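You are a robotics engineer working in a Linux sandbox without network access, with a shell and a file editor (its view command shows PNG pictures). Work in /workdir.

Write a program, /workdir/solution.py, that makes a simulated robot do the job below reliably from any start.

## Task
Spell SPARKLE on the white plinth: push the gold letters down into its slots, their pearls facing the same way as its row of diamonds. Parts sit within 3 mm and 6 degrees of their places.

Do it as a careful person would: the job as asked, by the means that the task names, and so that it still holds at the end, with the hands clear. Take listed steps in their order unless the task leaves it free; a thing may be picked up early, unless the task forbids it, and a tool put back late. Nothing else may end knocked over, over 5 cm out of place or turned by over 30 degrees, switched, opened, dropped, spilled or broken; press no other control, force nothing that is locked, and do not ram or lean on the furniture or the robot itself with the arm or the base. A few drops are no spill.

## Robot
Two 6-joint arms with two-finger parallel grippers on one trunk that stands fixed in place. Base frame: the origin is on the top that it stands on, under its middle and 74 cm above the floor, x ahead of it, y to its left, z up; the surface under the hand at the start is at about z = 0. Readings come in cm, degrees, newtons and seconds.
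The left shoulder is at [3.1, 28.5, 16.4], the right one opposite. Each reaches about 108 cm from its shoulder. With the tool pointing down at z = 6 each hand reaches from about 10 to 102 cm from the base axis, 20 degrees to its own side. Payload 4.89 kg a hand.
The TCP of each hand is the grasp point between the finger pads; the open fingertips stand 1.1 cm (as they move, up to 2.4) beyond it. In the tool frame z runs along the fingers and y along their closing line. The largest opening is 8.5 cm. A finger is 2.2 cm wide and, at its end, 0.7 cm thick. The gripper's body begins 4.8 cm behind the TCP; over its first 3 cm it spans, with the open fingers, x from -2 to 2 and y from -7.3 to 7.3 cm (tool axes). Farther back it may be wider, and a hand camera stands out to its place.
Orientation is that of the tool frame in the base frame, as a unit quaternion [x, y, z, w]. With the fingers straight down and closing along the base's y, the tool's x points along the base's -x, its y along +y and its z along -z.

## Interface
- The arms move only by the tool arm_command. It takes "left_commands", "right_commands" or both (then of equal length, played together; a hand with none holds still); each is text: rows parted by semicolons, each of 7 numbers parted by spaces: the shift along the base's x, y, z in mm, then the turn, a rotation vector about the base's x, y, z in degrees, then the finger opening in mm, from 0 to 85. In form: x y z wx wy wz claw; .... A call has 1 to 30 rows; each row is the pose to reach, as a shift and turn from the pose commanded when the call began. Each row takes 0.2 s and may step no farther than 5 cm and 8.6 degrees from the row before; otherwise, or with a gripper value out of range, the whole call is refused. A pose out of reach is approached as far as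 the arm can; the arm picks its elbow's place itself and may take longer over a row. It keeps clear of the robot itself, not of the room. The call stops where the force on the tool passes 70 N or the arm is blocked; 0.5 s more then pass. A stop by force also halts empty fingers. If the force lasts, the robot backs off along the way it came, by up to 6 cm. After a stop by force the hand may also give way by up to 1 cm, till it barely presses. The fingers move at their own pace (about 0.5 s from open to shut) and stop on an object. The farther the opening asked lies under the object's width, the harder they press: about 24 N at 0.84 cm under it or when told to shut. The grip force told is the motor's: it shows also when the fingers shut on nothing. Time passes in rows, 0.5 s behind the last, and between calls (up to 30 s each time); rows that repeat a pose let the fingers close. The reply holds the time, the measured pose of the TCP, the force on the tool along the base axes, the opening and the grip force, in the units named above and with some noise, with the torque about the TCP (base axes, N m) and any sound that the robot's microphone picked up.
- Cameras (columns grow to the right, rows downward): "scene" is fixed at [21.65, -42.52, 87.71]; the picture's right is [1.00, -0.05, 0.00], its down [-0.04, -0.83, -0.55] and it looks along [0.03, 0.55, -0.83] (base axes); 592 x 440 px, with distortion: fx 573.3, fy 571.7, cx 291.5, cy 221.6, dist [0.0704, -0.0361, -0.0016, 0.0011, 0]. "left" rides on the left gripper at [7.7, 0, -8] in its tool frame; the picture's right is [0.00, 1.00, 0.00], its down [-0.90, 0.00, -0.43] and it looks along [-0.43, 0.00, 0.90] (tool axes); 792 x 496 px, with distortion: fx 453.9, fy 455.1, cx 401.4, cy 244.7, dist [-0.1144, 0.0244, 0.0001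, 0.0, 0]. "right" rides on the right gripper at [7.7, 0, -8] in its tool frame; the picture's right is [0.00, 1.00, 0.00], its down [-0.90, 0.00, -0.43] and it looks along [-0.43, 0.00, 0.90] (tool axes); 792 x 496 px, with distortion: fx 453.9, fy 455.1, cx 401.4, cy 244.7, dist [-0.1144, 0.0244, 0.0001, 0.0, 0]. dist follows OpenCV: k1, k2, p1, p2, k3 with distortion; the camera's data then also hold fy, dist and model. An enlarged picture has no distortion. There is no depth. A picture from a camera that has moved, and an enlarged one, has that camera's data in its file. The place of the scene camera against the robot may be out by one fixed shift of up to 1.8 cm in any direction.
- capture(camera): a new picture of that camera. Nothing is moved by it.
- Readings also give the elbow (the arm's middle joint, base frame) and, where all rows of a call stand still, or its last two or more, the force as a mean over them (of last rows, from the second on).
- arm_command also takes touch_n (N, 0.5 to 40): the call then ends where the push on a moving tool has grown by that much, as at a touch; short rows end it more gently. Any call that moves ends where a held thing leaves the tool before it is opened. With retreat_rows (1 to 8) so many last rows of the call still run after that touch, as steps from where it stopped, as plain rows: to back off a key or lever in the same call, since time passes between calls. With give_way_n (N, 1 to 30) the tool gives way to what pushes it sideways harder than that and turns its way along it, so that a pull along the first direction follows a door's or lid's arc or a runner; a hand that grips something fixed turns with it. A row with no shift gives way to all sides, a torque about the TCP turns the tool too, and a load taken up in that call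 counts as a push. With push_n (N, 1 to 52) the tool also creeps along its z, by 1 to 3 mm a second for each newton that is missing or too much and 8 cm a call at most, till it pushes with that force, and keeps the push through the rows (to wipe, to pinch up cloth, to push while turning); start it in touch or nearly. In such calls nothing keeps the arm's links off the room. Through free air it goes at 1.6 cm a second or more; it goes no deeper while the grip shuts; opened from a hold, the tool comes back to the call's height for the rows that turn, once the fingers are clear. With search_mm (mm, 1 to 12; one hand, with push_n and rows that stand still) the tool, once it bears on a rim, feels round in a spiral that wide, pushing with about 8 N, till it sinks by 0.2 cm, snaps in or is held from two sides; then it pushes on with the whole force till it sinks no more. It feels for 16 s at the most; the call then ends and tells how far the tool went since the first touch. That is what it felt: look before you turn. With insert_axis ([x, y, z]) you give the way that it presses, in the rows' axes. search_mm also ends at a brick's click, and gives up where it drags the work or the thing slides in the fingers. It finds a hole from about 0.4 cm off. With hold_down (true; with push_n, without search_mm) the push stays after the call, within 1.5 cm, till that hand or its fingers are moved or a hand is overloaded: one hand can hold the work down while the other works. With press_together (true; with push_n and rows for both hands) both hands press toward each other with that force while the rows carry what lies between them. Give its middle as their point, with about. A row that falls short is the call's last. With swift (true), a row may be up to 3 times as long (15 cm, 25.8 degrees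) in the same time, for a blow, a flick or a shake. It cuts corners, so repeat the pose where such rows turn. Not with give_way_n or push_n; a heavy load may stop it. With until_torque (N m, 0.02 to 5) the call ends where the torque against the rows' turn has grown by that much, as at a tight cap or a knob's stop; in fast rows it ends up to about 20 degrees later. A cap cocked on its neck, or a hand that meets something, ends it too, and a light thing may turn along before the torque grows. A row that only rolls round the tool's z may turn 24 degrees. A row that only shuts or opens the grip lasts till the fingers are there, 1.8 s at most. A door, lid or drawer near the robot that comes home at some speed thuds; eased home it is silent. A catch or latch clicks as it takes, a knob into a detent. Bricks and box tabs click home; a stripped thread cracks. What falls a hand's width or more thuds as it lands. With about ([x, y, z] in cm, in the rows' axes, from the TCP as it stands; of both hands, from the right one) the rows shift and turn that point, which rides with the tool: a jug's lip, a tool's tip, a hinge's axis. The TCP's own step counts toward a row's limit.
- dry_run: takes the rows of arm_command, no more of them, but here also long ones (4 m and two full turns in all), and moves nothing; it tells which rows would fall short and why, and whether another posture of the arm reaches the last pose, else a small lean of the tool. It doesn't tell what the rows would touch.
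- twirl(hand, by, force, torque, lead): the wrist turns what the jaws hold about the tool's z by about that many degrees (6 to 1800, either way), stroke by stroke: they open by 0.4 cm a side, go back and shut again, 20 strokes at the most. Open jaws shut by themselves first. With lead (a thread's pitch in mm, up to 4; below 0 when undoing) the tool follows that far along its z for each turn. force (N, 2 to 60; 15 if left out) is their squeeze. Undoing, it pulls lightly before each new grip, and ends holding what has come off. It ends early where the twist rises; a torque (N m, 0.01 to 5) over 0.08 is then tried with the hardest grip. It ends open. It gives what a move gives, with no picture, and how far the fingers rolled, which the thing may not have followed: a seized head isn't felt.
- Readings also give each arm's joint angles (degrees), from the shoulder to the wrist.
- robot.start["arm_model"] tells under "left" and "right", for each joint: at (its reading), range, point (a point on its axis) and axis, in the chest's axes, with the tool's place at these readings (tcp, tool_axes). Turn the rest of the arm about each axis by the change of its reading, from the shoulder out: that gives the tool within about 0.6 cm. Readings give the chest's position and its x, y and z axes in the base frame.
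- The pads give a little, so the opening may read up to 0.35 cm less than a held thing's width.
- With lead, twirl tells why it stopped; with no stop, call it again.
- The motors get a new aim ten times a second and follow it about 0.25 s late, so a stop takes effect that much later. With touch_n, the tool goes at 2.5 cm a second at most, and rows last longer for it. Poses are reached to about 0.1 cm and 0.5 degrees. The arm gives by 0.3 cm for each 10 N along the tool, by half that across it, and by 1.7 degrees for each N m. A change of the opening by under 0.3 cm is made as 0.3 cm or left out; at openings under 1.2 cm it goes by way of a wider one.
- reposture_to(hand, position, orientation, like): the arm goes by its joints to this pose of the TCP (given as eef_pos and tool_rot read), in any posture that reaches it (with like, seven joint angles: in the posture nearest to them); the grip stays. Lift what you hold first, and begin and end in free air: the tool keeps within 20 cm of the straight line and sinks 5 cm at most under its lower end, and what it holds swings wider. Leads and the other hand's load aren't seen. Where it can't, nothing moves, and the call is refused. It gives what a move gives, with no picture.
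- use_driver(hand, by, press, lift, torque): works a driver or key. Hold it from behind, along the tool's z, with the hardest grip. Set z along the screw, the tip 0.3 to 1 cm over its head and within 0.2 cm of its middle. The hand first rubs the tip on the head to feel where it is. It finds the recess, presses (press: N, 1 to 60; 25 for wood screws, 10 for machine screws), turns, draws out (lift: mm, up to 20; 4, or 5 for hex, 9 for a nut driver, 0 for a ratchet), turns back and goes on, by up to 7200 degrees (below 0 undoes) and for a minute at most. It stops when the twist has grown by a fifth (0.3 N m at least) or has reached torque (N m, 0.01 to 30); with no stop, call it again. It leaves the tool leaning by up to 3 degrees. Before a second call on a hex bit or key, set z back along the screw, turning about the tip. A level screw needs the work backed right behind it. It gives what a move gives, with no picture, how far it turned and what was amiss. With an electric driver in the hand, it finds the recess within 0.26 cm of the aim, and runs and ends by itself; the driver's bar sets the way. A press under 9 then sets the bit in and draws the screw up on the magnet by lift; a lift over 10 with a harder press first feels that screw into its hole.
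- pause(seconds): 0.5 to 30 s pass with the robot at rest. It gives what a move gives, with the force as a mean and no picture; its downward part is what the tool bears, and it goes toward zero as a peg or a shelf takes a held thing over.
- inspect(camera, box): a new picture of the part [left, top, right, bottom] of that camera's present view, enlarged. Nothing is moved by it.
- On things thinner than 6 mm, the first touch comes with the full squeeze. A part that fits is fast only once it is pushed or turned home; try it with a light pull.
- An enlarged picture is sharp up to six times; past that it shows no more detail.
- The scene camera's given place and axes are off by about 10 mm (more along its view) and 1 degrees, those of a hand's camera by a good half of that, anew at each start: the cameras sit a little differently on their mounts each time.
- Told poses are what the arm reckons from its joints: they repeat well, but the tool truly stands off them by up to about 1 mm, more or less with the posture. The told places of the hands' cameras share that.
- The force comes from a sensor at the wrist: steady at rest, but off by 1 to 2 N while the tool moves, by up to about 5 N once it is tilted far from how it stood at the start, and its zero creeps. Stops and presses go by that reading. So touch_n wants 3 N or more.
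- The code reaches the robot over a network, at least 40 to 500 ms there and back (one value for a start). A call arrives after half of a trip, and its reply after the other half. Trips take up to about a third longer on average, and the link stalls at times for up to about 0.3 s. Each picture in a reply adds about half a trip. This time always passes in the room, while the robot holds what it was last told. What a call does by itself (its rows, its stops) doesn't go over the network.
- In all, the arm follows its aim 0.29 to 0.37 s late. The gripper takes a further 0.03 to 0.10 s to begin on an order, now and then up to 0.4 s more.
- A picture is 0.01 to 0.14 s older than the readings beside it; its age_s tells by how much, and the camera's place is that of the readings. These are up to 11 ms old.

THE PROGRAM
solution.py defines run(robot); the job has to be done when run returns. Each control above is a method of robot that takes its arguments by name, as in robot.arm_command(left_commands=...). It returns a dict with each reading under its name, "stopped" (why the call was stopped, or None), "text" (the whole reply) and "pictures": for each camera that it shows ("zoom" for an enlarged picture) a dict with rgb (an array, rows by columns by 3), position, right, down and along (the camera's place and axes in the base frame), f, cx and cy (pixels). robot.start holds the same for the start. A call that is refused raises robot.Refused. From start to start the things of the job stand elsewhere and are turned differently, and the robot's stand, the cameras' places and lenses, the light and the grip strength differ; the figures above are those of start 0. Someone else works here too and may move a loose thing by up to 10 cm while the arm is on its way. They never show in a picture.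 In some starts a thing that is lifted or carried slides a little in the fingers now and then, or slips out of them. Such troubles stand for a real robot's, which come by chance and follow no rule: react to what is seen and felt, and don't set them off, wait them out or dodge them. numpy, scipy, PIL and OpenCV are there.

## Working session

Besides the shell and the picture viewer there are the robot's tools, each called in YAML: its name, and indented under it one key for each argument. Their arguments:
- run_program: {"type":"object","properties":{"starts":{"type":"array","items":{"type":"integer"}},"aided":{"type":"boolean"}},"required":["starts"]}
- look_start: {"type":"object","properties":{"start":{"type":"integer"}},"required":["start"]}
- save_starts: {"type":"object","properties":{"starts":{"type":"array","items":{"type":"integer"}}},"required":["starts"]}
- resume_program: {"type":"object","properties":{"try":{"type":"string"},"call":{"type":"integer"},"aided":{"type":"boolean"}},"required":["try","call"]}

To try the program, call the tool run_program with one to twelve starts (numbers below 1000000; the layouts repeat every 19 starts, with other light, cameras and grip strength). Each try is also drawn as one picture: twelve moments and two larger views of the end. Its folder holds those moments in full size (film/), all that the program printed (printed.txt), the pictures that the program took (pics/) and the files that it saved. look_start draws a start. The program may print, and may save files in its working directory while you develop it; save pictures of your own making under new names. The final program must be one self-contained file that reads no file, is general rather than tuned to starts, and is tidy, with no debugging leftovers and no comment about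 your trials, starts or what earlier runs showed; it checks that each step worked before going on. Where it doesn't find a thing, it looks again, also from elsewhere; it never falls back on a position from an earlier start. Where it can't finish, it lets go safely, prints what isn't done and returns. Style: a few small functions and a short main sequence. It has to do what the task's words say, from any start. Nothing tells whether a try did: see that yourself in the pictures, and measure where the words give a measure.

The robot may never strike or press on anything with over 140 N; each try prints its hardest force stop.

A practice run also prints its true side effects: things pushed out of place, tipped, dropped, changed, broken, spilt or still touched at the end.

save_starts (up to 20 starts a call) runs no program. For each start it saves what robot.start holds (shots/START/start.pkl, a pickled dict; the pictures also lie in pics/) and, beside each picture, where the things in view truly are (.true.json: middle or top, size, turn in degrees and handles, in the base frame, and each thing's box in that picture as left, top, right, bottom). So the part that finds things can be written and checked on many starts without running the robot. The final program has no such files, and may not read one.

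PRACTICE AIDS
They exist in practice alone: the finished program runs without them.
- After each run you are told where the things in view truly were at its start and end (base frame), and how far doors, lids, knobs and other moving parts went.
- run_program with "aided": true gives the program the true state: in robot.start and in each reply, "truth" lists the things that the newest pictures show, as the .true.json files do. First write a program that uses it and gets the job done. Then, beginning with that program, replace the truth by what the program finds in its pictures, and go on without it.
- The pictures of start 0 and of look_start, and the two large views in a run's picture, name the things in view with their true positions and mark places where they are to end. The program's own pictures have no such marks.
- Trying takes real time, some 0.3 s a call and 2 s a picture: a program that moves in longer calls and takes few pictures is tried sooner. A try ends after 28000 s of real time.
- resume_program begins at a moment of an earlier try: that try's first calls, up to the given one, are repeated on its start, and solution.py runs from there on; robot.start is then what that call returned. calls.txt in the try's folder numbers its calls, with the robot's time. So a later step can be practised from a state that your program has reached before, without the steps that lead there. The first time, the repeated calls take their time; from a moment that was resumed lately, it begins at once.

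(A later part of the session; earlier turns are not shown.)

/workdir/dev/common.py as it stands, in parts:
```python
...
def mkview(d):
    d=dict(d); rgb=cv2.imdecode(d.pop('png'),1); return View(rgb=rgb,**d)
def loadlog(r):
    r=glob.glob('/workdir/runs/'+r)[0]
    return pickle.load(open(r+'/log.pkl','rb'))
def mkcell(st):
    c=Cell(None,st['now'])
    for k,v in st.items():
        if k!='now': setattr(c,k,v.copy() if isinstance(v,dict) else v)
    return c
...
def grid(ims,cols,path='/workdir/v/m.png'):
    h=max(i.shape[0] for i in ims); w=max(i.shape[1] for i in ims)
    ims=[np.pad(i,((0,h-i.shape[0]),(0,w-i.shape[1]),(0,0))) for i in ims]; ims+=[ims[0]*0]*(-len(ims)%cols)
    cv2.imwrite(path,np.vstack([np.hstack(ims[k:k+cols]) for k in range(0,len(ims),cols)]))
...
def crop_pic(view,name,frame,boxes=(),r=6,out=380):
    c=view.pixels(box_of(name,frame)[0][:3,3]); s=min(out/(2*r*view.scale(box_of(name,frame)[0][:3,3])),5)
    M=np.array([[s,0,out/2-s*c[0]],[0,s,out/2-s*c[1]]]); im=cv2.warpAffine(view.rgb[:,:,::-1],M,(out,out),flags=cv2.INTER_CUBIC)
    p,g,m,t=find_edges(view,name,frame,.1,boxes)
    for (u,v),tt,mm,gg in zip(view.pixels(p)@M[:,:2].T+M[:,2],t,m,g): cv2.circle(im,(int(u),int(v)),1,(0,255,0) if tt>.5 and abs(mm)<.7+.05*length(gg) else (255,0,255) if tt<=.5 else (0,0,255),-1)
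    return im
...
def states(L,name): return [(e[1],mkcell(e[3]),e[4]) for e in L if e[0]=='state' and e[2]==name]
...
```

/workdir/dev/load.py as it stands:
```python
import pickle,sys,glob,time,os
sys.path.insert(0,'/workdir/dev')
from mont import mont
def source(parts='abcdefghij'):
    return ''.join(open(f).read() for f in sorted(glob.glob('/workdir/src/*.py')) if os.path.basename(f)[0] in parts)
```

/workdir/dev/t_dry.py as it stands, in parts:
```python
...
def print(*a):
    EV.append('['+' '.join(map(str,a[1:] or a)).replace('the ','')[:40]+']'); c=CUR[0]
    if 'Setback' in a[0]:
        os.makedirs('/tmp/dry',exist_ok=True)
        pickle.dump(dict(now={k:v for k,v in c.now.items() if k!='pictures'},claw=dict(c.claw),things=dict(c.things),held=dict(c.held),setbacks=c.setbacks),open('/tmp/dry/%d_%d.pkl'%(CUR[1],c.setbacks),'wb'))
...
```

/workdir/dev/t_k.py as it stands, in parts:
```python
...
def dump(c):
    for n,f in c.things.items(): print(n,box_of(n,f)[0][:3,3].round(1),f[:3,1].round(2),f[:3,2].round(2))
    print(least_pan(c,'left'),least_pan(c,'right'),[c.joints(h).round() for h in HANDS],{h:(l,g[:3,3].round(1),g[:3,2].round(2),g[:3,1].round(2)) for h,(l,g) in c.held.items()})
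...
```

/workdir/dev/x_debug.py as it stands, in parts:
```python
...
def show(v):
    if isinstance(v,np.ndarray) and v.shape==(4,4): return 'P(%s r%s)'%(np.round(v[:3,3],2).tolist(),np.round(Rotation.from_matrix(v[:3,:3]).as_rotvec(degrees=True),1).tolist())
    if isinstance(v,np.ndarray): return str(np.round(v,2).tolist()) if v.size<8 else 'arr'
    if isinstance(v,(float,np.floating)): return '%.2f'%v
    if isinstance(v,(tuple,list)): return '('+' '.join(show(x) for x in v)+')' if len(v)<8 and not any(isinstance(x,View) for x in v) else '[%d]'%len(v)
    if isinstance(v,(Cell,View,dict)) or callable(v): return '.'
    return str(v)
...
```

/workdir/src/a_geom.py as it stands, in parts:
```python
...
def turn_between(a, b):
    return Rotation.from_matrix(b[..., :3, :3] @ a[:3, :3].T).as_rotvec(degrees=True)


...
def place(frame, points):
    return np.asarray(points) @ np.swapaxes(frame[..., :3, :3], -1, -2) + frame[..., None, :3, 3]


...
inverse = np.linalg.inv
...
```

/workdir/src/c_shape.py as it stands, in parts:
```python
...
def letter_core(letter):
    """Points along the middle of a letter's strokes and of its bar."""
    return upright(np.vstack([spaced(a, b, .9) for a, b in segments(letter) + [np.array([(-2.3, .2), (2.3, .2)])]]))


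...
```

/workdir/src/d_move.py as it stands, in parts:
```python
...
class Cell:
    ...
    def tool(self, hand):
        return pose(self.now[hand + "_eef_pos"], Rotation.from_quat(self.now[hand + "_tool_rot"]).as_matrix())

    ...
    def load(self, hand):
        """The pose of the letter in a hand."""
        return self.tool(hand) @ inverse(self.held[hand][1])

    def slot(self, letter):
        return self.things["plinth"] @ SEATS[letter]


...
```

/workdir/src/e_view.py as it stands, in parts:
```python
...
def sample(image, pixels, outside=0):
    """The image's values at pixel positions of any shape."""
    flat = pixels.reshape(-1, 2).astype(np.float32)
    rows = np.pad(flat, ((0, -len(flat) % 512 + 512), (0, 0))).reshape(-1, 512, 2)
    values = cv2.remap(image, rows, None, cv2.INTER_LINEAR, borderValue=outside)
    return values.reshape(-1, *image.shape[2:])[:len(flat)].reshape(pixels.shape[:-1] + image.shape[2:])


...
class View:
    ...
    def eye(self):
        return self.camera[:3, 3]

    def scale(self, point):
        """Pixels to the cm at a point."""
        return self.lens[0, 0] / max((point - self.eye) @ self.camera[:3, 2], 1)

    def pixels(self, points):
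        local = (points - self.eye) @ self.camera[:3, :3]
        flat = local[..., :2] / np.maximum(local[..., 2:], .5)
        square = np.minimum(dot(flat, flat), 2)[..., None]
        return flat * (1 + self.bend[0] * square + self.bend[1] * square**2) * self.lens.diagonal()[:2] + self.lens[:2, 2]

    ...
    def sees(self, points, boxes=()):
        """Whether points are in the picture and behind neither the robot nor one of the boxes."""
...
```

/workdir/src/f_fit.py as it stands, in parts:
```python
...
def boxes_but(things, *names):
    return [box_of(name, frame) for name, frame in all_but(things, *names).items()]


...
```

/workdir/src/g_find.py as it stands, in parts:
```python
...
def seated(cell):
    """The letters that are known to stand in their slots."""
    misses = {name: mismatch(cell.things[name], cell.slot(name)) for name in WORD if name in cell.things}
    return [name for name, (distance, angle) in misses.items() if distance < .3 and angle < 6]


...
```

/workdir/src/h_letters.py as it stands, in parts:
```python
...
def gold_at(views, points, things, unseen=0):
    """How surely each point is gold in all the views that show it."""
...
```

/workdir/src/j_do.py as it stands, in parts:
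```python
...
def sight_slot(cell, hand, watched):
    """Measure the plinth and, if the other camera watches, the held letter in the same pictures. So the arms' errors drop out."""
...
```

```bash
cd /workdir; sed -i 's/if isinstance(v,(Cell,View,dict)) or callable(v)/if isinstance(v,(Cell,View,dict,deque)) or callable(v)/' dev/x_debug.py; for d in runs/023_*; do grep -E '^( *[0-9]+ +[0-9]+\.[0-9] |Setback|Not done|SPARKLE|Could)' $d/trace.txt | sed 's/ deque(.*//' > /tmp/t && cp /tmp/t $d/trace.txt; done; grep -v "fit plinth\|fit stand\|> sight_slot\|> measure_hold\|> examine\|  plan \|fit [A-Z] \|  closed" runs/023_start303/trace.txt | cut -c1-130 | head -230 | tail -215
```

```text
  75  180.8    = recognise (P P([27.46, -16.91, 2.11] r[-0.1, -0.2, -89.8]) True) cpu 1.9
  75  180.8   = examine True cpu 3.6
  86  217.8    = recognise (E P([36.53, 43.77, 2.04] r[-0.2, -0.3, -90.7]) True) cpu 1.5
  86  217.8   = examine True cpu 2.3
  86  217.8    = recognise (S P([44.81, -12.24, 0.74] r[-86.0, 40.5, -38.2]) True) cpu 2.0
  86  217.8   = examine True cpu 2.0
  86  217.8    = recognise (T P([27.46, 42.19, 2.13] r[-0.2, 0.4, -90.9]) True) cpu 1.8
  86  217.8   = examine True cpu 1.8
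  86  217.8    = recognise (A P([27.46, 49.38, 2.18] r[-0.6, 0.9, -93.4]) True) cpu 1.9
  86  217.8   = examine True cpu 1.9
  86  217.8    = recognise (L P([21.57, -19.04, 0.77] r[-68.8, -74.5, 71.3]) True) cpu 1.8
  86  217.8   = examine True cpu 1.8
  86  217.8     plinth at [24.56, 17.36, 1.4] yaw -84.2 tilt 0
  86  217.8     stand 1 at [31.95, 46.85, 1.0] yaw -0.2 tilt 0
  86  217.8     stand 2 at [31.98, -12.52, 1.0] yaw 89.9 tilt 0
  86  217.8     K at [25.65, 58.46, 0.79] yaw -178.7 tilt 90
  86  217.8     R at [36.43, -8.09, 4.47] yaw -89.8 tilt 0
  86  217.8     P at [27.46, -16.9, 4.51] yaw -89.8 tilt 0
  86  217.8     E at [36.53, 43.78, 4.44] yaw -90.7 tilt 0
  86  217.8     S at [46.65, -10.7, 0.63] yaw -50.1 tilt 93
  86  217.8     T at [27.48, 42.19, 4.53] yaw -90.9 tilt 0
  86  217.8     A at [27.5, 49.36, 4.58] yaw -93.4 tilt 1
  86  217.8     L at [19.17, -19.23, 0.67] yaw 94.5 tilt 92
  86  217.8  > fetch
  86  217.8   > pick P left P([-0.0, -0.1, 5.01] r[0.0, 180.0, 0.0]) 1.20
  95  247.8  > insert left
 100  258.3      held P at [23.73, 27.34, 13.76] yaw -84.7 tilt 0 grip P([-0.03, -0.25, 5.05] r[0.4, -180.0, 0.5]) open 1.2
 104  263.1      held P at [23.45, 27.41, 7.44] yaw -84.2 tilt 0 grip P([0.05, -0.23, 5.06] r[-0.3, 180.0, -0.4]) open 1.2
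 106  268.1    STOP stopped in row 16 (left hand): the force on the tool changed by as much as was asked; the commanded pose now l
 108  268.1      held P at [23.57, 27.33, 5.28] yaw -84.2 tilt 0 grip P([0.03, -0.24, 5.02] r[0.3, -179.9, 0.3]) open 1.2
 110  272.1  > fetch
 110  272.1   > pick A left P([0.78, -0.1, 4.93] r[0.0, 165.0, 0.0]) 1.20
 118  288.4  > insert left
 124  301.8      held A at [24.22, 22.5, 13.75] yaw -83.6 tilt 0 grip P([0.82, -0.25, 5.04] r[0.9, 164.8, 0.2]) open 1.2
 128  306.4      held A at [24.06, 22.42, 7.42] yaw -84.2 tilt 1 grip P([0.94, -0.25, 5.05] r[0.8, 165.2, 0.0]) open 1.2
 130  311.2    STOP stopped in row 15 (left hand): the force on the tool changed by as much as was asked; the commanded pose now l
 132  311.2      held A at [24.13, 22.25, 5.34] yaw -85.0 tilt 2 grip P([0.67, -0.21, 5.0] r[-0.4, 162.6, -0.7]) open 1.2
 134  315.4  > fetch
 134  315.4   > pick R right P([-0.7, -0.1, 5.01] r[180.0, 0.0, 0.0]) 1.20
 143  336.0  > insert right
 149  348.8      held R at [24.46, 17.38, 13.79] yaw -84.7 tilt 0 grip P([-0.68, -0.05, 5.05] r[-179.5, -0.6, 0.4]) open 1.2
 153  353.5      held R at [24.47, 17.35, 7.44] yaw -83.6 tilt 0 grip P([-0.72, -0.06, 5.04] r[-179.6, -0.4, 0.4]) open 1.2
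 155  358.5    STOP stopped in row 16 (right hand): the force on the tool changed by as much as was asked; the commanded pose now 
 157  358.5      held R at [24.39, 17.33, 5.24] yaw -83.8 tilt 0 grip P([-0.75, -0.05, 5.06] r[-179.6, -0.4, -0.0]) open 1.2
 159  362.7  > fetch
 159  362.7   > pick L left P([0.0, -1.71, 0.34] r[-69.3, -69.3, -69.3]) 4.40
 168  385.8     STOP stopped in row 6 (left hand): the held thing left the tool; the commanded pose is now the measured one [[0.9,
Setback: L slipped out of the left hand
 169  387.8  > survey
 192  437.4   > relocate_plinth P([24.6, 17.2, 2.8] r[0.0, 0.0, 96.0])
 194  441.3   > find_stands [10]
 200  454.3    = recognise (L P([24.83, -17.02, 3.08] r[-100.2, -59.2, 27.7]) True) cpu 1.6
 200  454.3   = examine True cpu 1.8
 200  454.3     plinth at [24.43, 17.35, 1.4] yaw -83.9 tilt 0
 200  454.3     K at [25.65, 58.46, 0.79] yaw -178.7 tilt 90
 200  454.3     E at [36.53, 43.78, 4.44] yaw -90.7 tilt 0
 200  454.3     S at [46.65, -10.7, 0.63] yaw -50.1 tilt 93
 200  454.3     T at [27.48, 42.19, 4.53] yaw -90.9 tilt 0
 200  454.3     P at [23.36, 27.29, 5.2] yaw -83.9 tilt 0
 200  454.3     A at [23.89, 22.32, 5.2] yaw -83.9 tilt 0
 200  454.3     R at [24.43, 17.35, 5.2] yaw -83.9 tilt 0
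 200  454.3     stand 1 at [32.1, 46.59, 1.0] yaw 89.5 tilt 0
 200  454.3     stand 2 at [31.9, -12.67, 1.0] yaw 0.1 tilt 0
 200  454.3     L at [23.1, -15.68, 2.09] yaw 56.0 tilt 114
 200  454.3  > fetch
 200  454.3   > pick L left P([0.0, -1.95, -0.07] r[-54.3, -54.3, -77.6]) 4.40
 211  481.5      held L at [23.24, -15.48, 12.48] yaw 55.6 tilt 114 grip P([-0.09, -1.84, -0.14] r[-54.5, -55.0, -76.7]) open 4.4
 211  481.5  > hand_over left
 211  481.5   = plan_handover (P([-1.4, -0.1, 5.01] r[0.0, 180.0, 0.0]) 1.20 P([51.38, -1.23, 17.28] r[-17.6, -72.7, 151.3])) cpu 
 215  493.4     held L at [50.74, -2.95, 18.63] yaw 164.9 tilt 53 grip P([-0.1, -1.82, -0.06] r[-54.1, -54.5, -76.9]) open 4.4
 220  503.7  > insert right
 226  518.9      held L at [25.47, 7.49, 13.9] yaw -83.4 tilt 1 grip P([-1.36, -0.05, 4.86] r[0.8, 179.7, -0.4]) open 1.2
 230  523.6      held L at [25.5, 7.4, 7.1] yaw -84.0 tilt 4 grip P([-1.54, -0.06, 5.1] r[0.2, 175.7, -0.3]) open 1.2
 232  528.5    STOP stopped in row 15 (right hand): the force on the tool changed by as much as was asked; the commanded pose now 
 234  528.5      held L at [25.55, 7.41, 5.28] yaw -83.1 tilt 1 grip P([-1.45, -0.06, 5.11] r[1.5, 177.1, -0.2]) open 1.2
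 236  532.7  > fetch
 236  532.7   > pick E left P([-0.7, -0.1, 5.01] r[180.0, 0.0, 0.0]) 1.20
 244  549.3  > insert left
 251  565.7      held E at [26.01, 2.35, 13.52] yaw -83.3 tilt 3 grip P([-0.91, 0.05, 5.2] r[179.7, -0.5, 4.7]) open 1.2
 255  570.4      held E at [26.2, 2.53, 7.46] yaw -84.7 tilt 0 grip P([-0.9, -0.03, 5.21] r[179.6, 0.6, 4.8]) open 1.2
 257  575.4    STOP stopped in row 16 (left hand): the force on the tool changed by as much as was asked; the commanded pose now l
 259  575.4      held E at [26.08, 2.49, 5.18] yaw -83.2 tilt 0 grip P([-0.85, -0.02, 5.24] r[179.6, -0.4, 4.4]) open 1.2
 261  579.6  > fetch
 261  579.6   > pick K left P([0.0, 1.95, 0.74] r[83.7, 83.7, -58.6]) 4.40
 269  597.7     STOP stopped in row 5 (left hand): the held thing left the tool; the commanded pose is now the measured one [[1.2,
Setback: K slipped out of the left hand
 273  604.4  > survey
 295  647.3   > relocate_plinth P([24.6, 17.2, 2.8] r[0.0, 0.0, 96.0])
 297  651.2   > find_stands [10]
 303  664.8    = recognise (K P([25.41, 56.26, 0.7] r[0.2, 127.0, 127.0]) True) cpu 1.7
 303  664.8   = examine True cpu 1.9
 303  664.8     plinth at [24.45, 17.38, 1.4] yaw -83.8 tilt 0
 303  664.8     S at [46.65, -10.7, 0.63] yaw -50.1 tilt 93
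 303  664.8     T at [27.48, 42.19, 4.53] yaw -90.9 tilt 0
 303  664.8     P at [23.38, 27.32, 5.2] yaw -83.8 tilt 0
 303  664.8     A at [23.92, 22.35, 5.2] yaw -83.8 tilt 0
 303  664.8     R at [24.45, 17.38, 5.2] yaw -83.8 tilt 0
 303  664.8     L at [25.53, 7.43, 5.2] yaw -83.8 tilt 0
 303  664.8     E at [26.06, 2.46, 5.2] yaw -83.8 tilt 0
 303  664.8     stand 1 at [32.03, 46.75, 1.0] yaw -0.5 tilt 0
 303  664.8     stand 2 at [32.02, -12.49, 1.0] yaw 90.1 tilt 0
 303  664.8     K at [25.42, 58.66, 0.7] yaw 179.6 tilt 90
 303  664.8  > fetch
 303  664.8   > pick K left P([0.0, 1.95, 0.74] r[83.7, 83.7, -58.6]) 4.40
 312  683.6      held K at [25.21, 58.64, 10.99] yaw 179.2 tilt 91 grip P([-0.08, 1.92, 0.81] r[83.7, 83.2, -59.2]) open 4.4
 312  683.6  > hand_over left
 312  683.6   = plan_handover (P([-0.7, -0.1, 5.01] r[180.0, 0.0, 0.0]) 1.20 P([49.1, 25.39, 21.04] r[36.4, 8.2, 1.1])) cpu 0.6
 318  700.0     held K at [49.43, 24.02, 22.88] yaw 2.7 tilt 37 grip P([-0.16, 1.99, 0.91] r[83.4, 84.3, -58.4]) open 4.4
 323  710.2  > insert right
 328  718.3      held K at [24.96, 12.58, 13.74] yaw -84.2 tilt 1 grip P([-0.47, -0.05, 5.12] r[-180.0, -0.8, -0.5]) open 1.2
 332  723.0      held K at [24.89, 12.38, 7.35] yaw -82.6 tilt 0 grip P([-0.47, -0.0, 5.14] r[179.8, -0.8, 0.3]) open 1.2
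 334  728.2    STOP stopped in row 16 (right hand): the force on the tool changed by as much as was asked; the commanded pose now 
 336  728.2      held K at [24.97, 12.39, 5.19] yaw -84.3 tilt 0 grip P([-0.48, -0.03, 5.16] r[180.0, -0.7, -0.2]) open 1.2
 338  732.4  > fetch
 338  732.4   > pick S right P([0.0, -1.71, 0.34] r[-69.3, 69.3, 69.3]) 4.40
 347  750.6      held S at [46.61, -10.55, 11.07] yaw -51.0 tilt 92 grip P([0.07, -1.7, 0.37] r[-70.5, 69.0, 69.2]) open 4.4
 347  750.6  > hand_over right
 347  750.6   = plan_handover (P([0.51, -0.1, 5.39] r[-0.0, -150.0, -0.0]) 1.20 P([37.27, 13.88, 17.76] r[-55.0, -26.9, -22.5])) c
 349  758.9    STOP stopped in row 3 (right hand): the held thing left the tool; the commanded pose is now the measured one [[-0.1
Setback: S slipped out of the right hand
 350  760.9  > survey
 371  798.6   > relocate_plinth P([24.6, 17.2, 2.8] r[0.0, 0.0, 96.0])
 373  803.1   > find_stands [10]
 379  816.2    = recognise (S P([42.8, -13.57, 0.77] r[-84.3, 42.3, -40.7]) True) cpu 1.4
 379  816.2   = examine True cpu 1.6
 386  832.0    = recognise (E P([26.07, 23.09, 4.71] r[20.4, -60.6, 48.6]) False) cpu 1.3
 388  838.2    = recognise (R P([22.14, 25.19, 5.18] r[80.7, 54.2, -35.3]) False) cpu 1.5
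 390  844.8    = recognise (L P([24.77, 24.79, 4.28] r[58.9, -27.1, 15.0]) False) cpu 1.5
 393  856.2    = recognise None cpu 1.4
 393  856.2   = examine False cpu 6.2
 395  860.0    = recognise (R P([27.0, 4.52, 4.75] r[-31.6, 116.6, 113.0]) False) cpu 1.3
 397  865.5    = recognise (K P([27.24, 5.06, 2.95] r[13.0, -84.7, -137.0]) False) cpu 1.6
 399  869.4    = recognise (R P([25.96, 9.05, 4.5] r[31.5, -99.6, 119.0]) False) cpu 1.6
 401  874.2    = recognise (R P([26.1, 9.66, 5.87] r[95.0, 43.2, -16.2]) False) cpu 1.7
 403  879.9    = recognise (R P([26.64, 5.02, 4.91] r[-8.5, -103.0, -116.7]) False) cpu 1.8
 406  889.5    = recognise (R P([27.18, 5.91, 3.43] r[-4.8, -94.3, -120.9]) False) cpu 1.7
 408  892.9   = examine False cpu 10.2
 408  892.9    = recognise (R P([26.22, 2.06, 4.57] r[-11.6, 108.3, 127.7]) False) cpu 1.7
 410  898.0    = recognise (R P([28.09, 6.56, 4.98] r[-13.1, -115.4, 106.0]) False) cpu 1.8
 413  906.8    = recognise (R P([26.24, 6.36, 4.28] r[10.9, -115.7, 127.5]) False) cpu 1.8
 415  911.8    = recognise (R P([26.21, 6.8, 4.23] r[53.9, -59.3, 69.1]) False) cpu 1.7
 417  919.1    = recognise (R P([26.08, 6.59, 4.46] r[45.1, 50.5, -90.6]) False) cpu 1.8
 419  924.8    = recognise (A P([27.47, 1.64, 3.91] r[-87.0, -32.0, 2.4]) False) cpu 2.1
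 421  932.6    = recognise (R P([26.71, 6.03, 3.89] r[6.1, -136.9, 116.2]) False) cpu 1.9
 424  941.6   = examine False cpu 13.2
 424  941.6    = recognise (K P([26.61, 18.91, 4.49] r[65.0, -90.2, 86.3]) False) cpu 1.6
 426  947.6    = recognise (R P([26.71, 18.03, 4.4] r[59.1, -93.3, 91.9]) False) cpu 1.6
 428  953.4    = recognise (R P([24.53, 18.6, 5.92] r[95.8, -89.7, 100.9]) False) cpu 1.6
 430  958.6    = recognise (A P([26.04, 15.38, 5.46] r[-69.0, 57.7, 79.2]) False) cpu 1.6
 432  964.0    = recognise None cpu 1.7
 432  964.0   = examine False cpu 8.3
 432  964.0    = recognise (R P([25.72, 16.83, 4.67] r[75.8, -81.7, 99.9]) False) cpu 1.6
 434  971.1    = recognise (A P([26.45, 17.29, 3.83] r[57.4, 55.5, -36.1]) False) cpu 1.7
 436  977.8    = recognise None cpu 1.6
 436  977.8   = examine False cpu 5.0
 436  977.8    = recognise (R P([26.03, 7.69, 4.29] r[-88.4, 34.6, 8.7]) False) cpu 1.7
 438  985.0    = recognise None cpu 2.0
 438  985.0   = examine False cpu 3.8
 438  985.0    = recognise (K P([24.84, 21.83, 3.91] r[-32.3, -115.7, -128.4]) False) cpu 2.0
 440  993.0    = recognise (R P([25.27, 26.79, 4.72] r[38.8, 99.6, -93.4]) False) cpu 1.9
 442  998.0    = recognise (R P([25.72, 26.54, 4.5] r[19.3, -124.7, 103.6]) False) cpu 1.7
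 444 1004.0    = recognise (S P([24.33, 22.17, 0.56] r[13.2, 122.7, 113.2]) False) cpu 1.6
 446 1010.0    = recognise (E P([25.52, 23.67, 4.24] r[-28.6, -117.4, -97.4]) False) cpu 1.9
 448 1014.8    = recognise (E P([25.41, 27.04, 4.03] r[55.4, -92.2, 99.7]) False) cpu 1.8
 450 1019.8    = recognise (A P([25.44, 23.35, 5.85] r[-56.1, 79.3, 76.2]) False) cpu 1.7
 453 1028.5   = examine False cpu 13.0
 453 1028.5     plinth at [24.46, 17.36, 1.4] yaw -83.8 tilt 0
 453 1028.5     T at [27.48, 42.19, 4.53] yaw -90.9 tilt 0
 453 1028.5     P at [23.38, 27.31, 5.2] yaw -83.8 tilt 0
 453 1028.5     A at [23.92, 22.33, 5.2] yaw -83.8 tilt 0
 453 1028.5     R at [24.46, 17.36, 5.2] yaw -83.8 tilt 0
 453 1028.5     K at [25.0, 12.39, 5.2] yaw -83.8 tilt 0
 453 1028.5     stand 1 at [32.08, 46.56, 1.0] yaw 0.2 tilt 0
 453 1028.5     stand 2 at [31.92, -12.71, 1.0] yaw -0.1 tilt 0
 453 1028.5     S at [44.72, -12.13, 0.7] yaw -53.0 tilt 92
 453 1028.5  > fetch
 453 1028.5   > pick S right P([0.0, -1.71, 0.94] r[-69.3, 69.3, 69.3]) 4.40
 462 1043.9      held S at [44.71, -12.08, 11.0] yaw -53.7 tilt 92 grip P([0.06, -1.65, 0.84] r[-69.9, 68.4, 69.4]) open 4.4
 462 1043.9  > hand_over right
 462 1043.9   = plan_handover (P([0.51, -0.1, 5.39] r[-0.0, -150.0, -0.0]) 1.20 P([46.21, 7.2, 17.18] r[-55.0, -26.9, -22.5])) cpu
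 466 1053.5     held S at [45.84, 9.5, 18.32] yaw -8.2 tilt 61 grip P([0.06, -1.83, 0.64] r[-70.1, 67.9, 69.7]) open 4.4
 471 1064.1  > insert left
 476 1073.3      held S at [23.08, 32.38, 13.65] yaw -83.3 tilt 1 grip P([0.6, -0.24, 5.62] r[-0.3, -148.6, -0.5]) open 1.2
 480 1078.2      held S at [22.93, 32.22, 7.45] yaw -84.0 tilt 0 grip P([0.63, -0.3, 5.65] r[0.0, -148.2, -0.6]) open 1.2
 482 1083.1    STOP stopped in row 15 (left hand): the force on the tool changed by as much as was asked; the commanded pose now l
 484 1083.1      held S at [22.96, 32.18, 5.27] yaw -84.1 tilt 0 grip P([0.59, -0.25, 5.63] r[0.2, -147.9, -0.6]) open 1.2
 486 1087.1  > fetch
Setback: no letter lay within the fingers' reach
 486 1087.1  > survey
 509 1135.8   > relocate_plinth P([24.6, 17.2, 2.8] r[0.0, 0.0, 96.0])
 511 1139.8   > find_stands [10]
 517 1153.5    = recognise (R P([26.03, 1.64, 3.7] r[-2.9, 80.0, 130.4]) False) cpu 1.7
 520 1163.3    = recognise (R P([27.86, 5.84, 5.39] r[29.9, -110.9, 69.0]) False) cpu 1.9
 522 1170.9    = recognise (R P([26.34, 1.77, 4.18] r[-67.4, 42.5, 53.1]) False) cpu 2.0
 526 1183.7    = recognise (R P([26.38, 2.32, 4.21] r[-86.1, 36.9, 51.8]) False) cpu 2.0
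 528 1190.0   = examine False cpu 8.1
 528 1190.0    = recognise (R P([27.07, 7.64, 3.59] r[6.9, -100.7, 114.4]) False) cpu 2.1
 531 1196.5    = recognise (R P([26.68, 3.86, 4.2] r[-82.3, 11.2, 18.9]) False) cpu 2.0
 534 1208.0    = recognise (E P([27.18, 3.68, 4.69] r[-83.5, 34.4, 44.1]) False) cpu 2.1
 536 1213.3    = recognise (R P([26.69, 3.45, 4.66] r[-83.0, -16.4, -2.3]) False) cpu 2.0
 539 1223.9    = recognise (R P([27.04, 7.85, 3.83] r[-5.9, -99.0, 113.3]) False) cpu 2.0
 542 1234.9    = recognise (K P([25.65, 9.26, 4.98] r[67.0, -74.9, 82.2]) False) cpu 1.8
 544 1239.9    = recognise (R P([25.77, 8.71, 4.48] r[8.0, 119.8, -120.6]) False) cpu 1.8
 546 1246.8   = examine False cpu 14.2
 552 1260.8    = recognise (S P([26.45, 27.46, 4.36] r[-64.7, -72.3, -65.1]) False) cpu 1.5
 555 1270.9    = recognise (A P([26.23, 29.05, 4.93] r[-77.2, -84.0, -56.5]) False) cpu 1.8
 557 1274.4    = recognise (R P([24.36, 33.47, 3.32] r[-9.6, 124.8, -125.1]) False) cpu 1.7
 559 1279.5    = recognise (A P([25.23, 29.86, 4.61] r[-62.8, -111.1, -75.1]) False) cpu 1.8
 561 1286.2   = examine False cpu 7.3
 561 1286.2    = recognise (R P([23.13, 25.83, 5.14] r[76.2, 58.0, 12.3]) False) cpu 1.9
 563 1294.0    = recognise (A P([23.24, 25.63, 5.01] r[-75.3, 105.9, -100.6]) False) cpu 2.1
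 565 1297.7    = recognise (L P([26.96, 24.46, 4.29] r[90.4, -77.6, -1.1]) False) cpu 2.1
 568 1310.4    = recognise (R P([25.53, 24.86, 3.35] r[-7.8, -104.9, 117.3]) False) cpu 2.0
 571 1321.3    = recognise (T P([24.67, 19.5, 4.15] r[-90.0, 49.7, 50.9]) False) cpu 1.7
 573 1324.7    = recognise (K P([26.11, 20.07, 4.83] r[-57.6, -91.5, -68.8]) False) cpu 1.9
```

```bash
cd /workdir/dev; ls -la ../runs/023_start303/log.pkl; python3 - <<'EOF'
exec(open('/workdir/dev/common.py').read())
L=loadlog('023_start303')
keep=[e for e in L if e[1]<620]
pickle.dump(keep,open('/workdir/runs/023_start303/log.pkl','wb'))
V=[(e[1],mkview(e[3]),mkcell(e[4])) for e in keep if e[0]=='view' and 350<e[1]<=371]
cell=V[0][2]; ims=[]
def crop(v,c,r=21,out=420,img=None):
    p=v.pixels(c); s=out/(2*r*v.scale(c)); M=np.array([[s,0,out/2-s*p[0]],[0,s,out/2-s*p[1]]])
    return cv2.warpAffine(img,M,(out,out),flags=cv2.INTER_CUBIC)
c=cell.things['plinth'][:3,3]
for k,v,_ in V:
    print(k,v.eye.round(),[ (l,round(float((sample(v.gold,v.pixels(place(cell.things[l],letter_core(l))))>.5).mean()),2),round(float((sample(v.free,v.pixels(place(cell.things[l],letter_core(l))))>0).mean()),1)) for l in seated(cell)])
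    if v.sees(c[None])[0] and len(ims)<12:
        ims+=[crop(v,c,img=v.rgb[:,:,::-1].copy()),crop(v,c,img=np.dstack([(v.gold*255).astype(np.uint8)]*3))]
for l in seated(cell): print(l,(gold_at([v for _,v,_ in V],place(cell.things[l],letter_core(l)),cell.things,unseen=1)>.3).mean())
grid(ims,4)
EOF
```

```text
-rw-r--r-- 1 agent agent 466072257 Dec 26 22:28 ../runs/023_start303/log.pkl
353 [32. -8. 48.] [('P', 0.0, 0.0), ('A', 0.0, 0.0), ('R', 0.14, 0.1), ('K', 1.0, 1.0), ('L', 0.5, 1.0), ('E', 0.2, 1.0)]
355 [ 31. -32.  47.] [('P', 0.89, 1.0), ('A', 0.55, 1.0), ('R', 0.73, 1.0), ('K', 1.0, 1.0), ('L', 0.36, 1.0), ('E', 0.6, 1.0)]
357 [ 32. -13.  47.] [('P', 1.0, 1.0), ('A', 0.85, 1.0), ('R', 0.64, 1.0), ('K', 1.0, 1.0), ('L', 0.57, 1.0), ('E', 0.35, 1.0)]
359 [31. 13. 48.] [('P', 0.0, 0.0), ('A', 0.55, 0.6), ('R', 0.77, 1.0), ('K', 1.0, 1.0), ('L', 1.0, 1.0), ('E', 0.85, 1.0)]
361 [32. 35. 47.] [('P', 0.68, 1.0), ('A', 1.0, 1.0), ('R', 1.0, 1.0), ('K', 1.0, 1.0), ('L', 1.0, 1.0), ('E', 1.0, 1.0)]
363 [32.  9. 47.] [('P', 0.53, 1.0), ('A', 1.0, 1.0), ('R', 0.86, 1.0), ('K', 1.0, 1.0), ('L', 0.79, 1.0), ('E', 0.8, 1.0)]
365 [31. 31. 48.] [('P', 0.89, 0.6), ('A', 0.65, 0.0), ('R', 0.27, 0.0), ('K', 0.0, 0.0), ('L', 0.0, 0.0), ('E', 0.0, 0.0)]
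367 [31. 57. 48.] [('P', 1.0, 1.0), ('A', 1.0, 1.0), ('R', 1.0, 1.0), ('K', 1.0, 1.0), ('L', 1.0, 1.0), ('E', 1.0, 1.0)]
369 [31. 75. 48.] [('P', 0.05, 0.0), ('A', 0.0, 0.0), ('R', 0.0, 0.0), ('K', 0.0, 0.0), ('L', 0.0, 0.0), ('E', 0.0, 0.0)]
371 [32. 49. 47.] [('P', 0.0, 0.0), ('A', 0.0, 0.0), ('R', 0.0, 0.0), ('K', 0.0, 0.0), ('L', 0.0, 0.0), ('E', 0.0, 0.0)]
P 0.6842105263157895
A 1.0
R 0.6818181818181818
K 1.0
L 0.5
E 0.3
```

View /workdir/v/m.png

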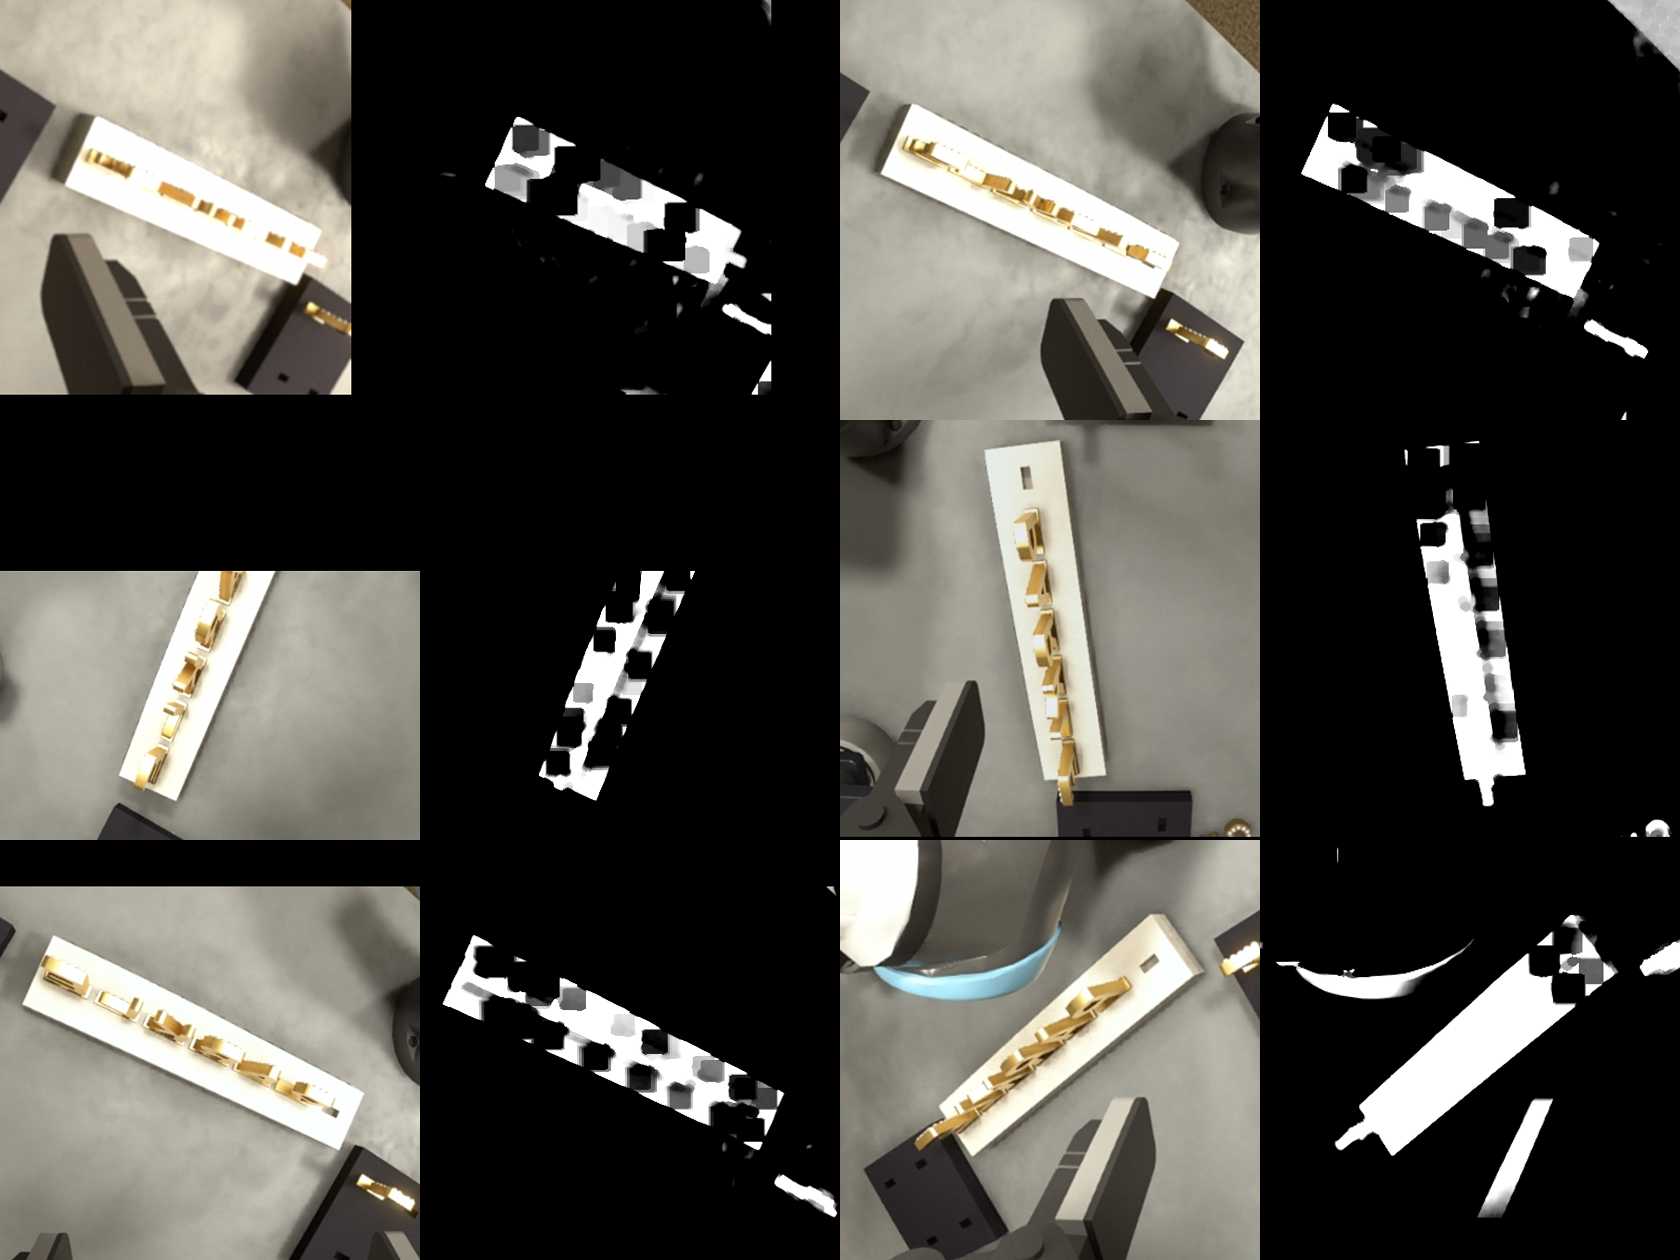

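```bash
cd /workdir; grep -n "Setback" runs/023_start305/trace.txt | head; awk '/pick K/{f=1} f' runs/023_start305/trace.txt | grep -v "> sight_slot\|> measure_hold\|fit stand" | cut -c1-215 | sed 's/stopped in row \([0-9]*\).*\[\[/row \1 [[/' | head -75
```

```text
351:Setback: K does not go into its slot
420:Setback: K does not go into its slot
489:Setback: K does not go into its slot
 184  412.7   > pick K left P([0.0, 1.71, 0.34] r[69.3, 69.3, -69.3]) 4.40
 187  419.8      fit K share 0.75 moved 0.13 0.4
 190  426.4      closed 4.4 want 4.40
 193  429.8       fit K share 0.85 moved 0.21 0.9
 193  429.8      held K at [35.72, 60.58, 11.0] yaw -164.9 tilt 90 grip P([-0.02, 1.62, 0.45] r[69.4, 68.6, -69.2]) open 4.4
 193  429.8  > hand_over left
 193  429.8   = plan_handover (P([-0.0, -0.1, 3.61] r[0.0, 180.0, 0.0]) 1.20 P([44.08, -6.73, 18.61] r[41.4, 21.9, 6.3])) cpu 0.6
 199  445.2      fit K share 0.92 moved 0.06 0.7
 199  445.2     held K at [44.96, -8.2, 20.3] yaw 13.6 tilt 47 grip P([-0.04, 1.66, 0.45] r[69.4, 69.2, -68.6]) open 4.4
 202  451.6     closed 1.2 want 1.20
 204  455.4  > insert right
 210  466.7       fit plinth share 0.92 moved 0.10 0.2
 210  466.7      fit plinth share 0.71 moved 0.03 0.0
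 210  466.7      fit plinth share 0.71 moved 0.02 0.1
 210  466.7       fit K share 0.93 moved 0.11 1.7
 210  466.7      held K at [31.91, 17.2, 13.91] yaw 32.9 tilt 0 grip P([0.05, -0.18, 3.53] r[-2.8, -179.5, 0.2]) open 1.2
 214  471.5       fit plinth share 0.91 moved 0.09 0.2
 214  471.5      fit plinth share 0.52 moved 0.05 0.0
 214  471.5      fit plinth share 0.51 moved 0.04 0.2
 214  471.5       fit K share 0.92 moved 0.09 1.3
 214  471.5      held K at [31.94, 17.19, 7.46] yaw 30.3 tilt 1 grip P([0.05, -0.19, 3.48] r[-1.2, -179.5, 1.5]) open 1.2
 216  476.6    STOP row 16 [[-1.5, -0.1, -1.0], [0.3, 0.8, 
 218  476.6       fit plinth share 0.90 moved 0.11 0.2
 218  476.6      fit plinth share 0.41 moved 0.01 0.0
 218  476.6      fit plinth share 0.40 moved 0.06 0.1
 218  476.6       fit K share 0.87 moved 0.12 1.1
 218  476.6      held K at [31.91, 17.34, 5.41] yaw 30.7 tilt 1 grip P([0.04, -0.25, 3.42] r[-0.0, -179.4, 2.8]) open 1.2
 221  478.5       fit plinth share 0.91 moved 0.11 0.2
 221  478.5      fit plinth share 0.52 moved 0.02 0.1
 221  478.5      fit plinth share 0.52 moved 0.03 0.2
 221  478.5       fit K share 0.89 moved 0.20 1.5
 221  478.5      held K at [32.01, 17.35, 7.41] yaw 31.4 tilt 2 grip P([-0.1, -0.29, 3.35] r[-1.0, -179.1, 4.7]) open 1.2
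 223  481.9    STOP row 7 [[-1.4, 0.0, -0.8], [0.3, 0.2, 1.
 225  481.9       fit plinth share 0.90 moved 0.04 0.2
 225  481.9      fit plinth share 0.47 moved 0.00 0.0
 225  481.9      fit plinth share 0.44 moved 0.04 0.2
 225  481.9       fit K share 0.90 moved 0.05 0.3
 225  481.9      held K at [32.12, 17.29, 6.68] yaw 31.2 tilt 0 grip P([-0.07, -0.27, 3.3] r[-1.0, -178.8, 5.0]) open 1.2
 228  483.4       fit plinth share 0.89 moved 0.03 0.2
 228  483.4      fit plinth share 0.51 moved 0.01 0.0
 228  483.4      fit plinth share 0.48 moved 0.03 0.2
 228  483.4       fit K share 0.89 moved 0.04 0.6
 228  483.4      held K at [32.12, 17.28, 7.33] yaw 31.2 tilt 0 grip P([-0.09, -0.27, 3.34] r[-1.1, -179.4, 4.7]) open 1.2
 230  486.8    STOP row 7 [[-1.6, -0.2, -1.0], [0.7, 0.0, 0
 232  486.8       fit plinth share 0.90 moved 0.05 0.2
 232  486.8      fit plinth share 0.46 moved 0.00 0.0
 232  486.8      fit plinth share 0.47 moved 0.05 0.2
 232  486.8       fit K share 0.90 moved 0.02 0.7
 232  486.8      held K at [32.07, 17.2, 6.66] yaw 31.2 tilt 1 grip P([-0.06, -0.27, 3.33] r[-1.1, -178.7, 5.2]) open 1.2
 235  488.3       fit plinth share 0.89 moved 0.03 0.2
 235  488.3      fit plinth share 0.57 moved 0.01 0.0
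 235  488.3      fit plinth share 0.51 moved 0.03 0.2
 235  488.3       fit K share 0.90 moved 0.03 0.3
 235  488.3      held K at [31.98, 17.14, 7.32] yaw 31.4 tilt 1 grip P([-0.09, -0.29, 3.33] r[-1.4, -178.7, 4.9]) open 1.2
 237  491.7    STOP row 7 [[-1.6, -0.1, -1.1], [0.8, 0.7, 1
 239  491.7       fit plinth share 0.90 moved 0.04 0.2
 239  491.7      fit plinth share 0.67 moved 0.02 0.0
 239  491.7      fit plinth share 0.52 moved 0.06 0.2
 239  491.7       fit K share 0.90 moved 0.02 0.3
 239  491.7      held K at [32.09, 17.31, 6.68] yaw 31.1 tilt 0 grip P([-0.09, -0.27, 3.31] r[-0.9, -178.8, 5.0]) open 1.2
Setback: K does not go into its slot
 241  494.9  > insert right
 246  498.3       fit plinth share 0.89 moved 0.00 0.3
 246  498.3      fit plinth share 0.84 moved 0.09 0.1
 246  498.3      fit plinth share 0.85 moved 0.04 0.2
 246  498.3       fit K share 0.94 moved 0.28 4.9
 246  498.3      held K at [32.08, 17.25, 13.54] yaw 35.2 tilt 3 grip P([-0.11, -0.31, 3.55] r[-7.3, -179.1, 0.7]) open 1.2
 250  503.3       fit plinth share 0.89 moved 0.02 0.2
 250  503.3      fit plinth share 0.62 moved 0.03 0.1
 250  503.3      fit plinth share 0.62 moved 0.01 0.2
 250  503.3       fit K share 0.92 moved 0.12 1.0
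 250  503.3      held K at [31.96, 17.28, 7.49] yaw 31.8 tilt 1 grip P([-0.06, -0.36, 3.46] r[-7.9, -178.2, 1.3]) open 1.2
 252  506.7    STOP row 8 [[-1.2, -0.4, -1.0], [0.4, 0.5, 1
 254  506.7       fit plinth share 0.89 moved 0.01 0.2
 254  506.7      fit plinth share 0.62 moved 0.00 0.0
```

```bash
cd /workdir/dev; python3 - <<'EOF'
exec(open('/workdir/dev/common.py').read())
L=loadlog('023_start305')
S={c:cell for c,cell,a in states(L,'sight_slot')}
ims=[]
SS=states(L,'sight_slot')
for i,(c,cell,a) in enumerate(SS):
    if c in (212,216,219,223,250,252):
        vs=[mkview(e[3]) for e in L if e[0]=='view' and e[1] in (c+1,c+2)]
        it=iter(vs); take_view=lambda *a:next(it)
        sight_slot(cell,'right',True)
        for v in vs: ims.append(crop_pic(v,'K',cell.load('right'),boxes_but(cell.things),r=7,out=420))
        print(c,[ (v.hand,(inverse(cell.slot('K'))@v.camera)[:3,3].round(1)) for v in vs],(inverse(cell.slot('K'))@cell.load('right'))[:3,3].round(2), turn_between(np.eye(4),inverse(cell.slot('K'))@cell.load('right')).round(1),'tool',(inverse(cell.slot('K'))@cell.tool('right'))[:3,3].round(2), cell.now['right_contact_force'])
grid(ims,4)
EOF
```

```text
212 [('left', array([10.9, 27.2, 21.7])), ('right', array([-7.6, -0.5, 14.1]))] [-0.02  0.01  2.26] [ 0.7 -0.1 -1. ] tool [ 0.02 -0.23  5.74] [0.4, 0.5, 0.3]
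216 [('left', array([10.9, 27.2, 21.7])), ('right', array([-7.6, -0.5, 12. ]))] [0.02 0.15 0.21] [ 0.9  0.  -0.5] tool [ 0.06 -0.15  3.62] [0.3, 0.8, 1.6]
219 [('left', array([10.9, 27.2, 21.7])), ('right', array([-7.7, -0.5, 13.9]))] [0.01 0.18 2.21] [ 2.1 -0.1  0.1] tool [-0.09 -0.23  5.55] [0.5, -0.2, -0.1]
223 [('left', array([10.9, 27.2, 21.7])), ('right', array([-7.6, -0.3, 13.2]))] [ 0.08 -0.01  1.48] [ 0.  -0.1 -0.1] tool [-0.   -0.28  4.78] [0.3, 0.2, 1.0]
252 [('left', array([11.9, 29.9, 15.1])), ('right', array([-7.5, -0.1, 13.3]))] [ 0.02 -0.05  1.39] [ 0.2  0.3 -0.3] tool [-0.04 -0.42  4.81] [0.4, 0.5, 1.4]
```

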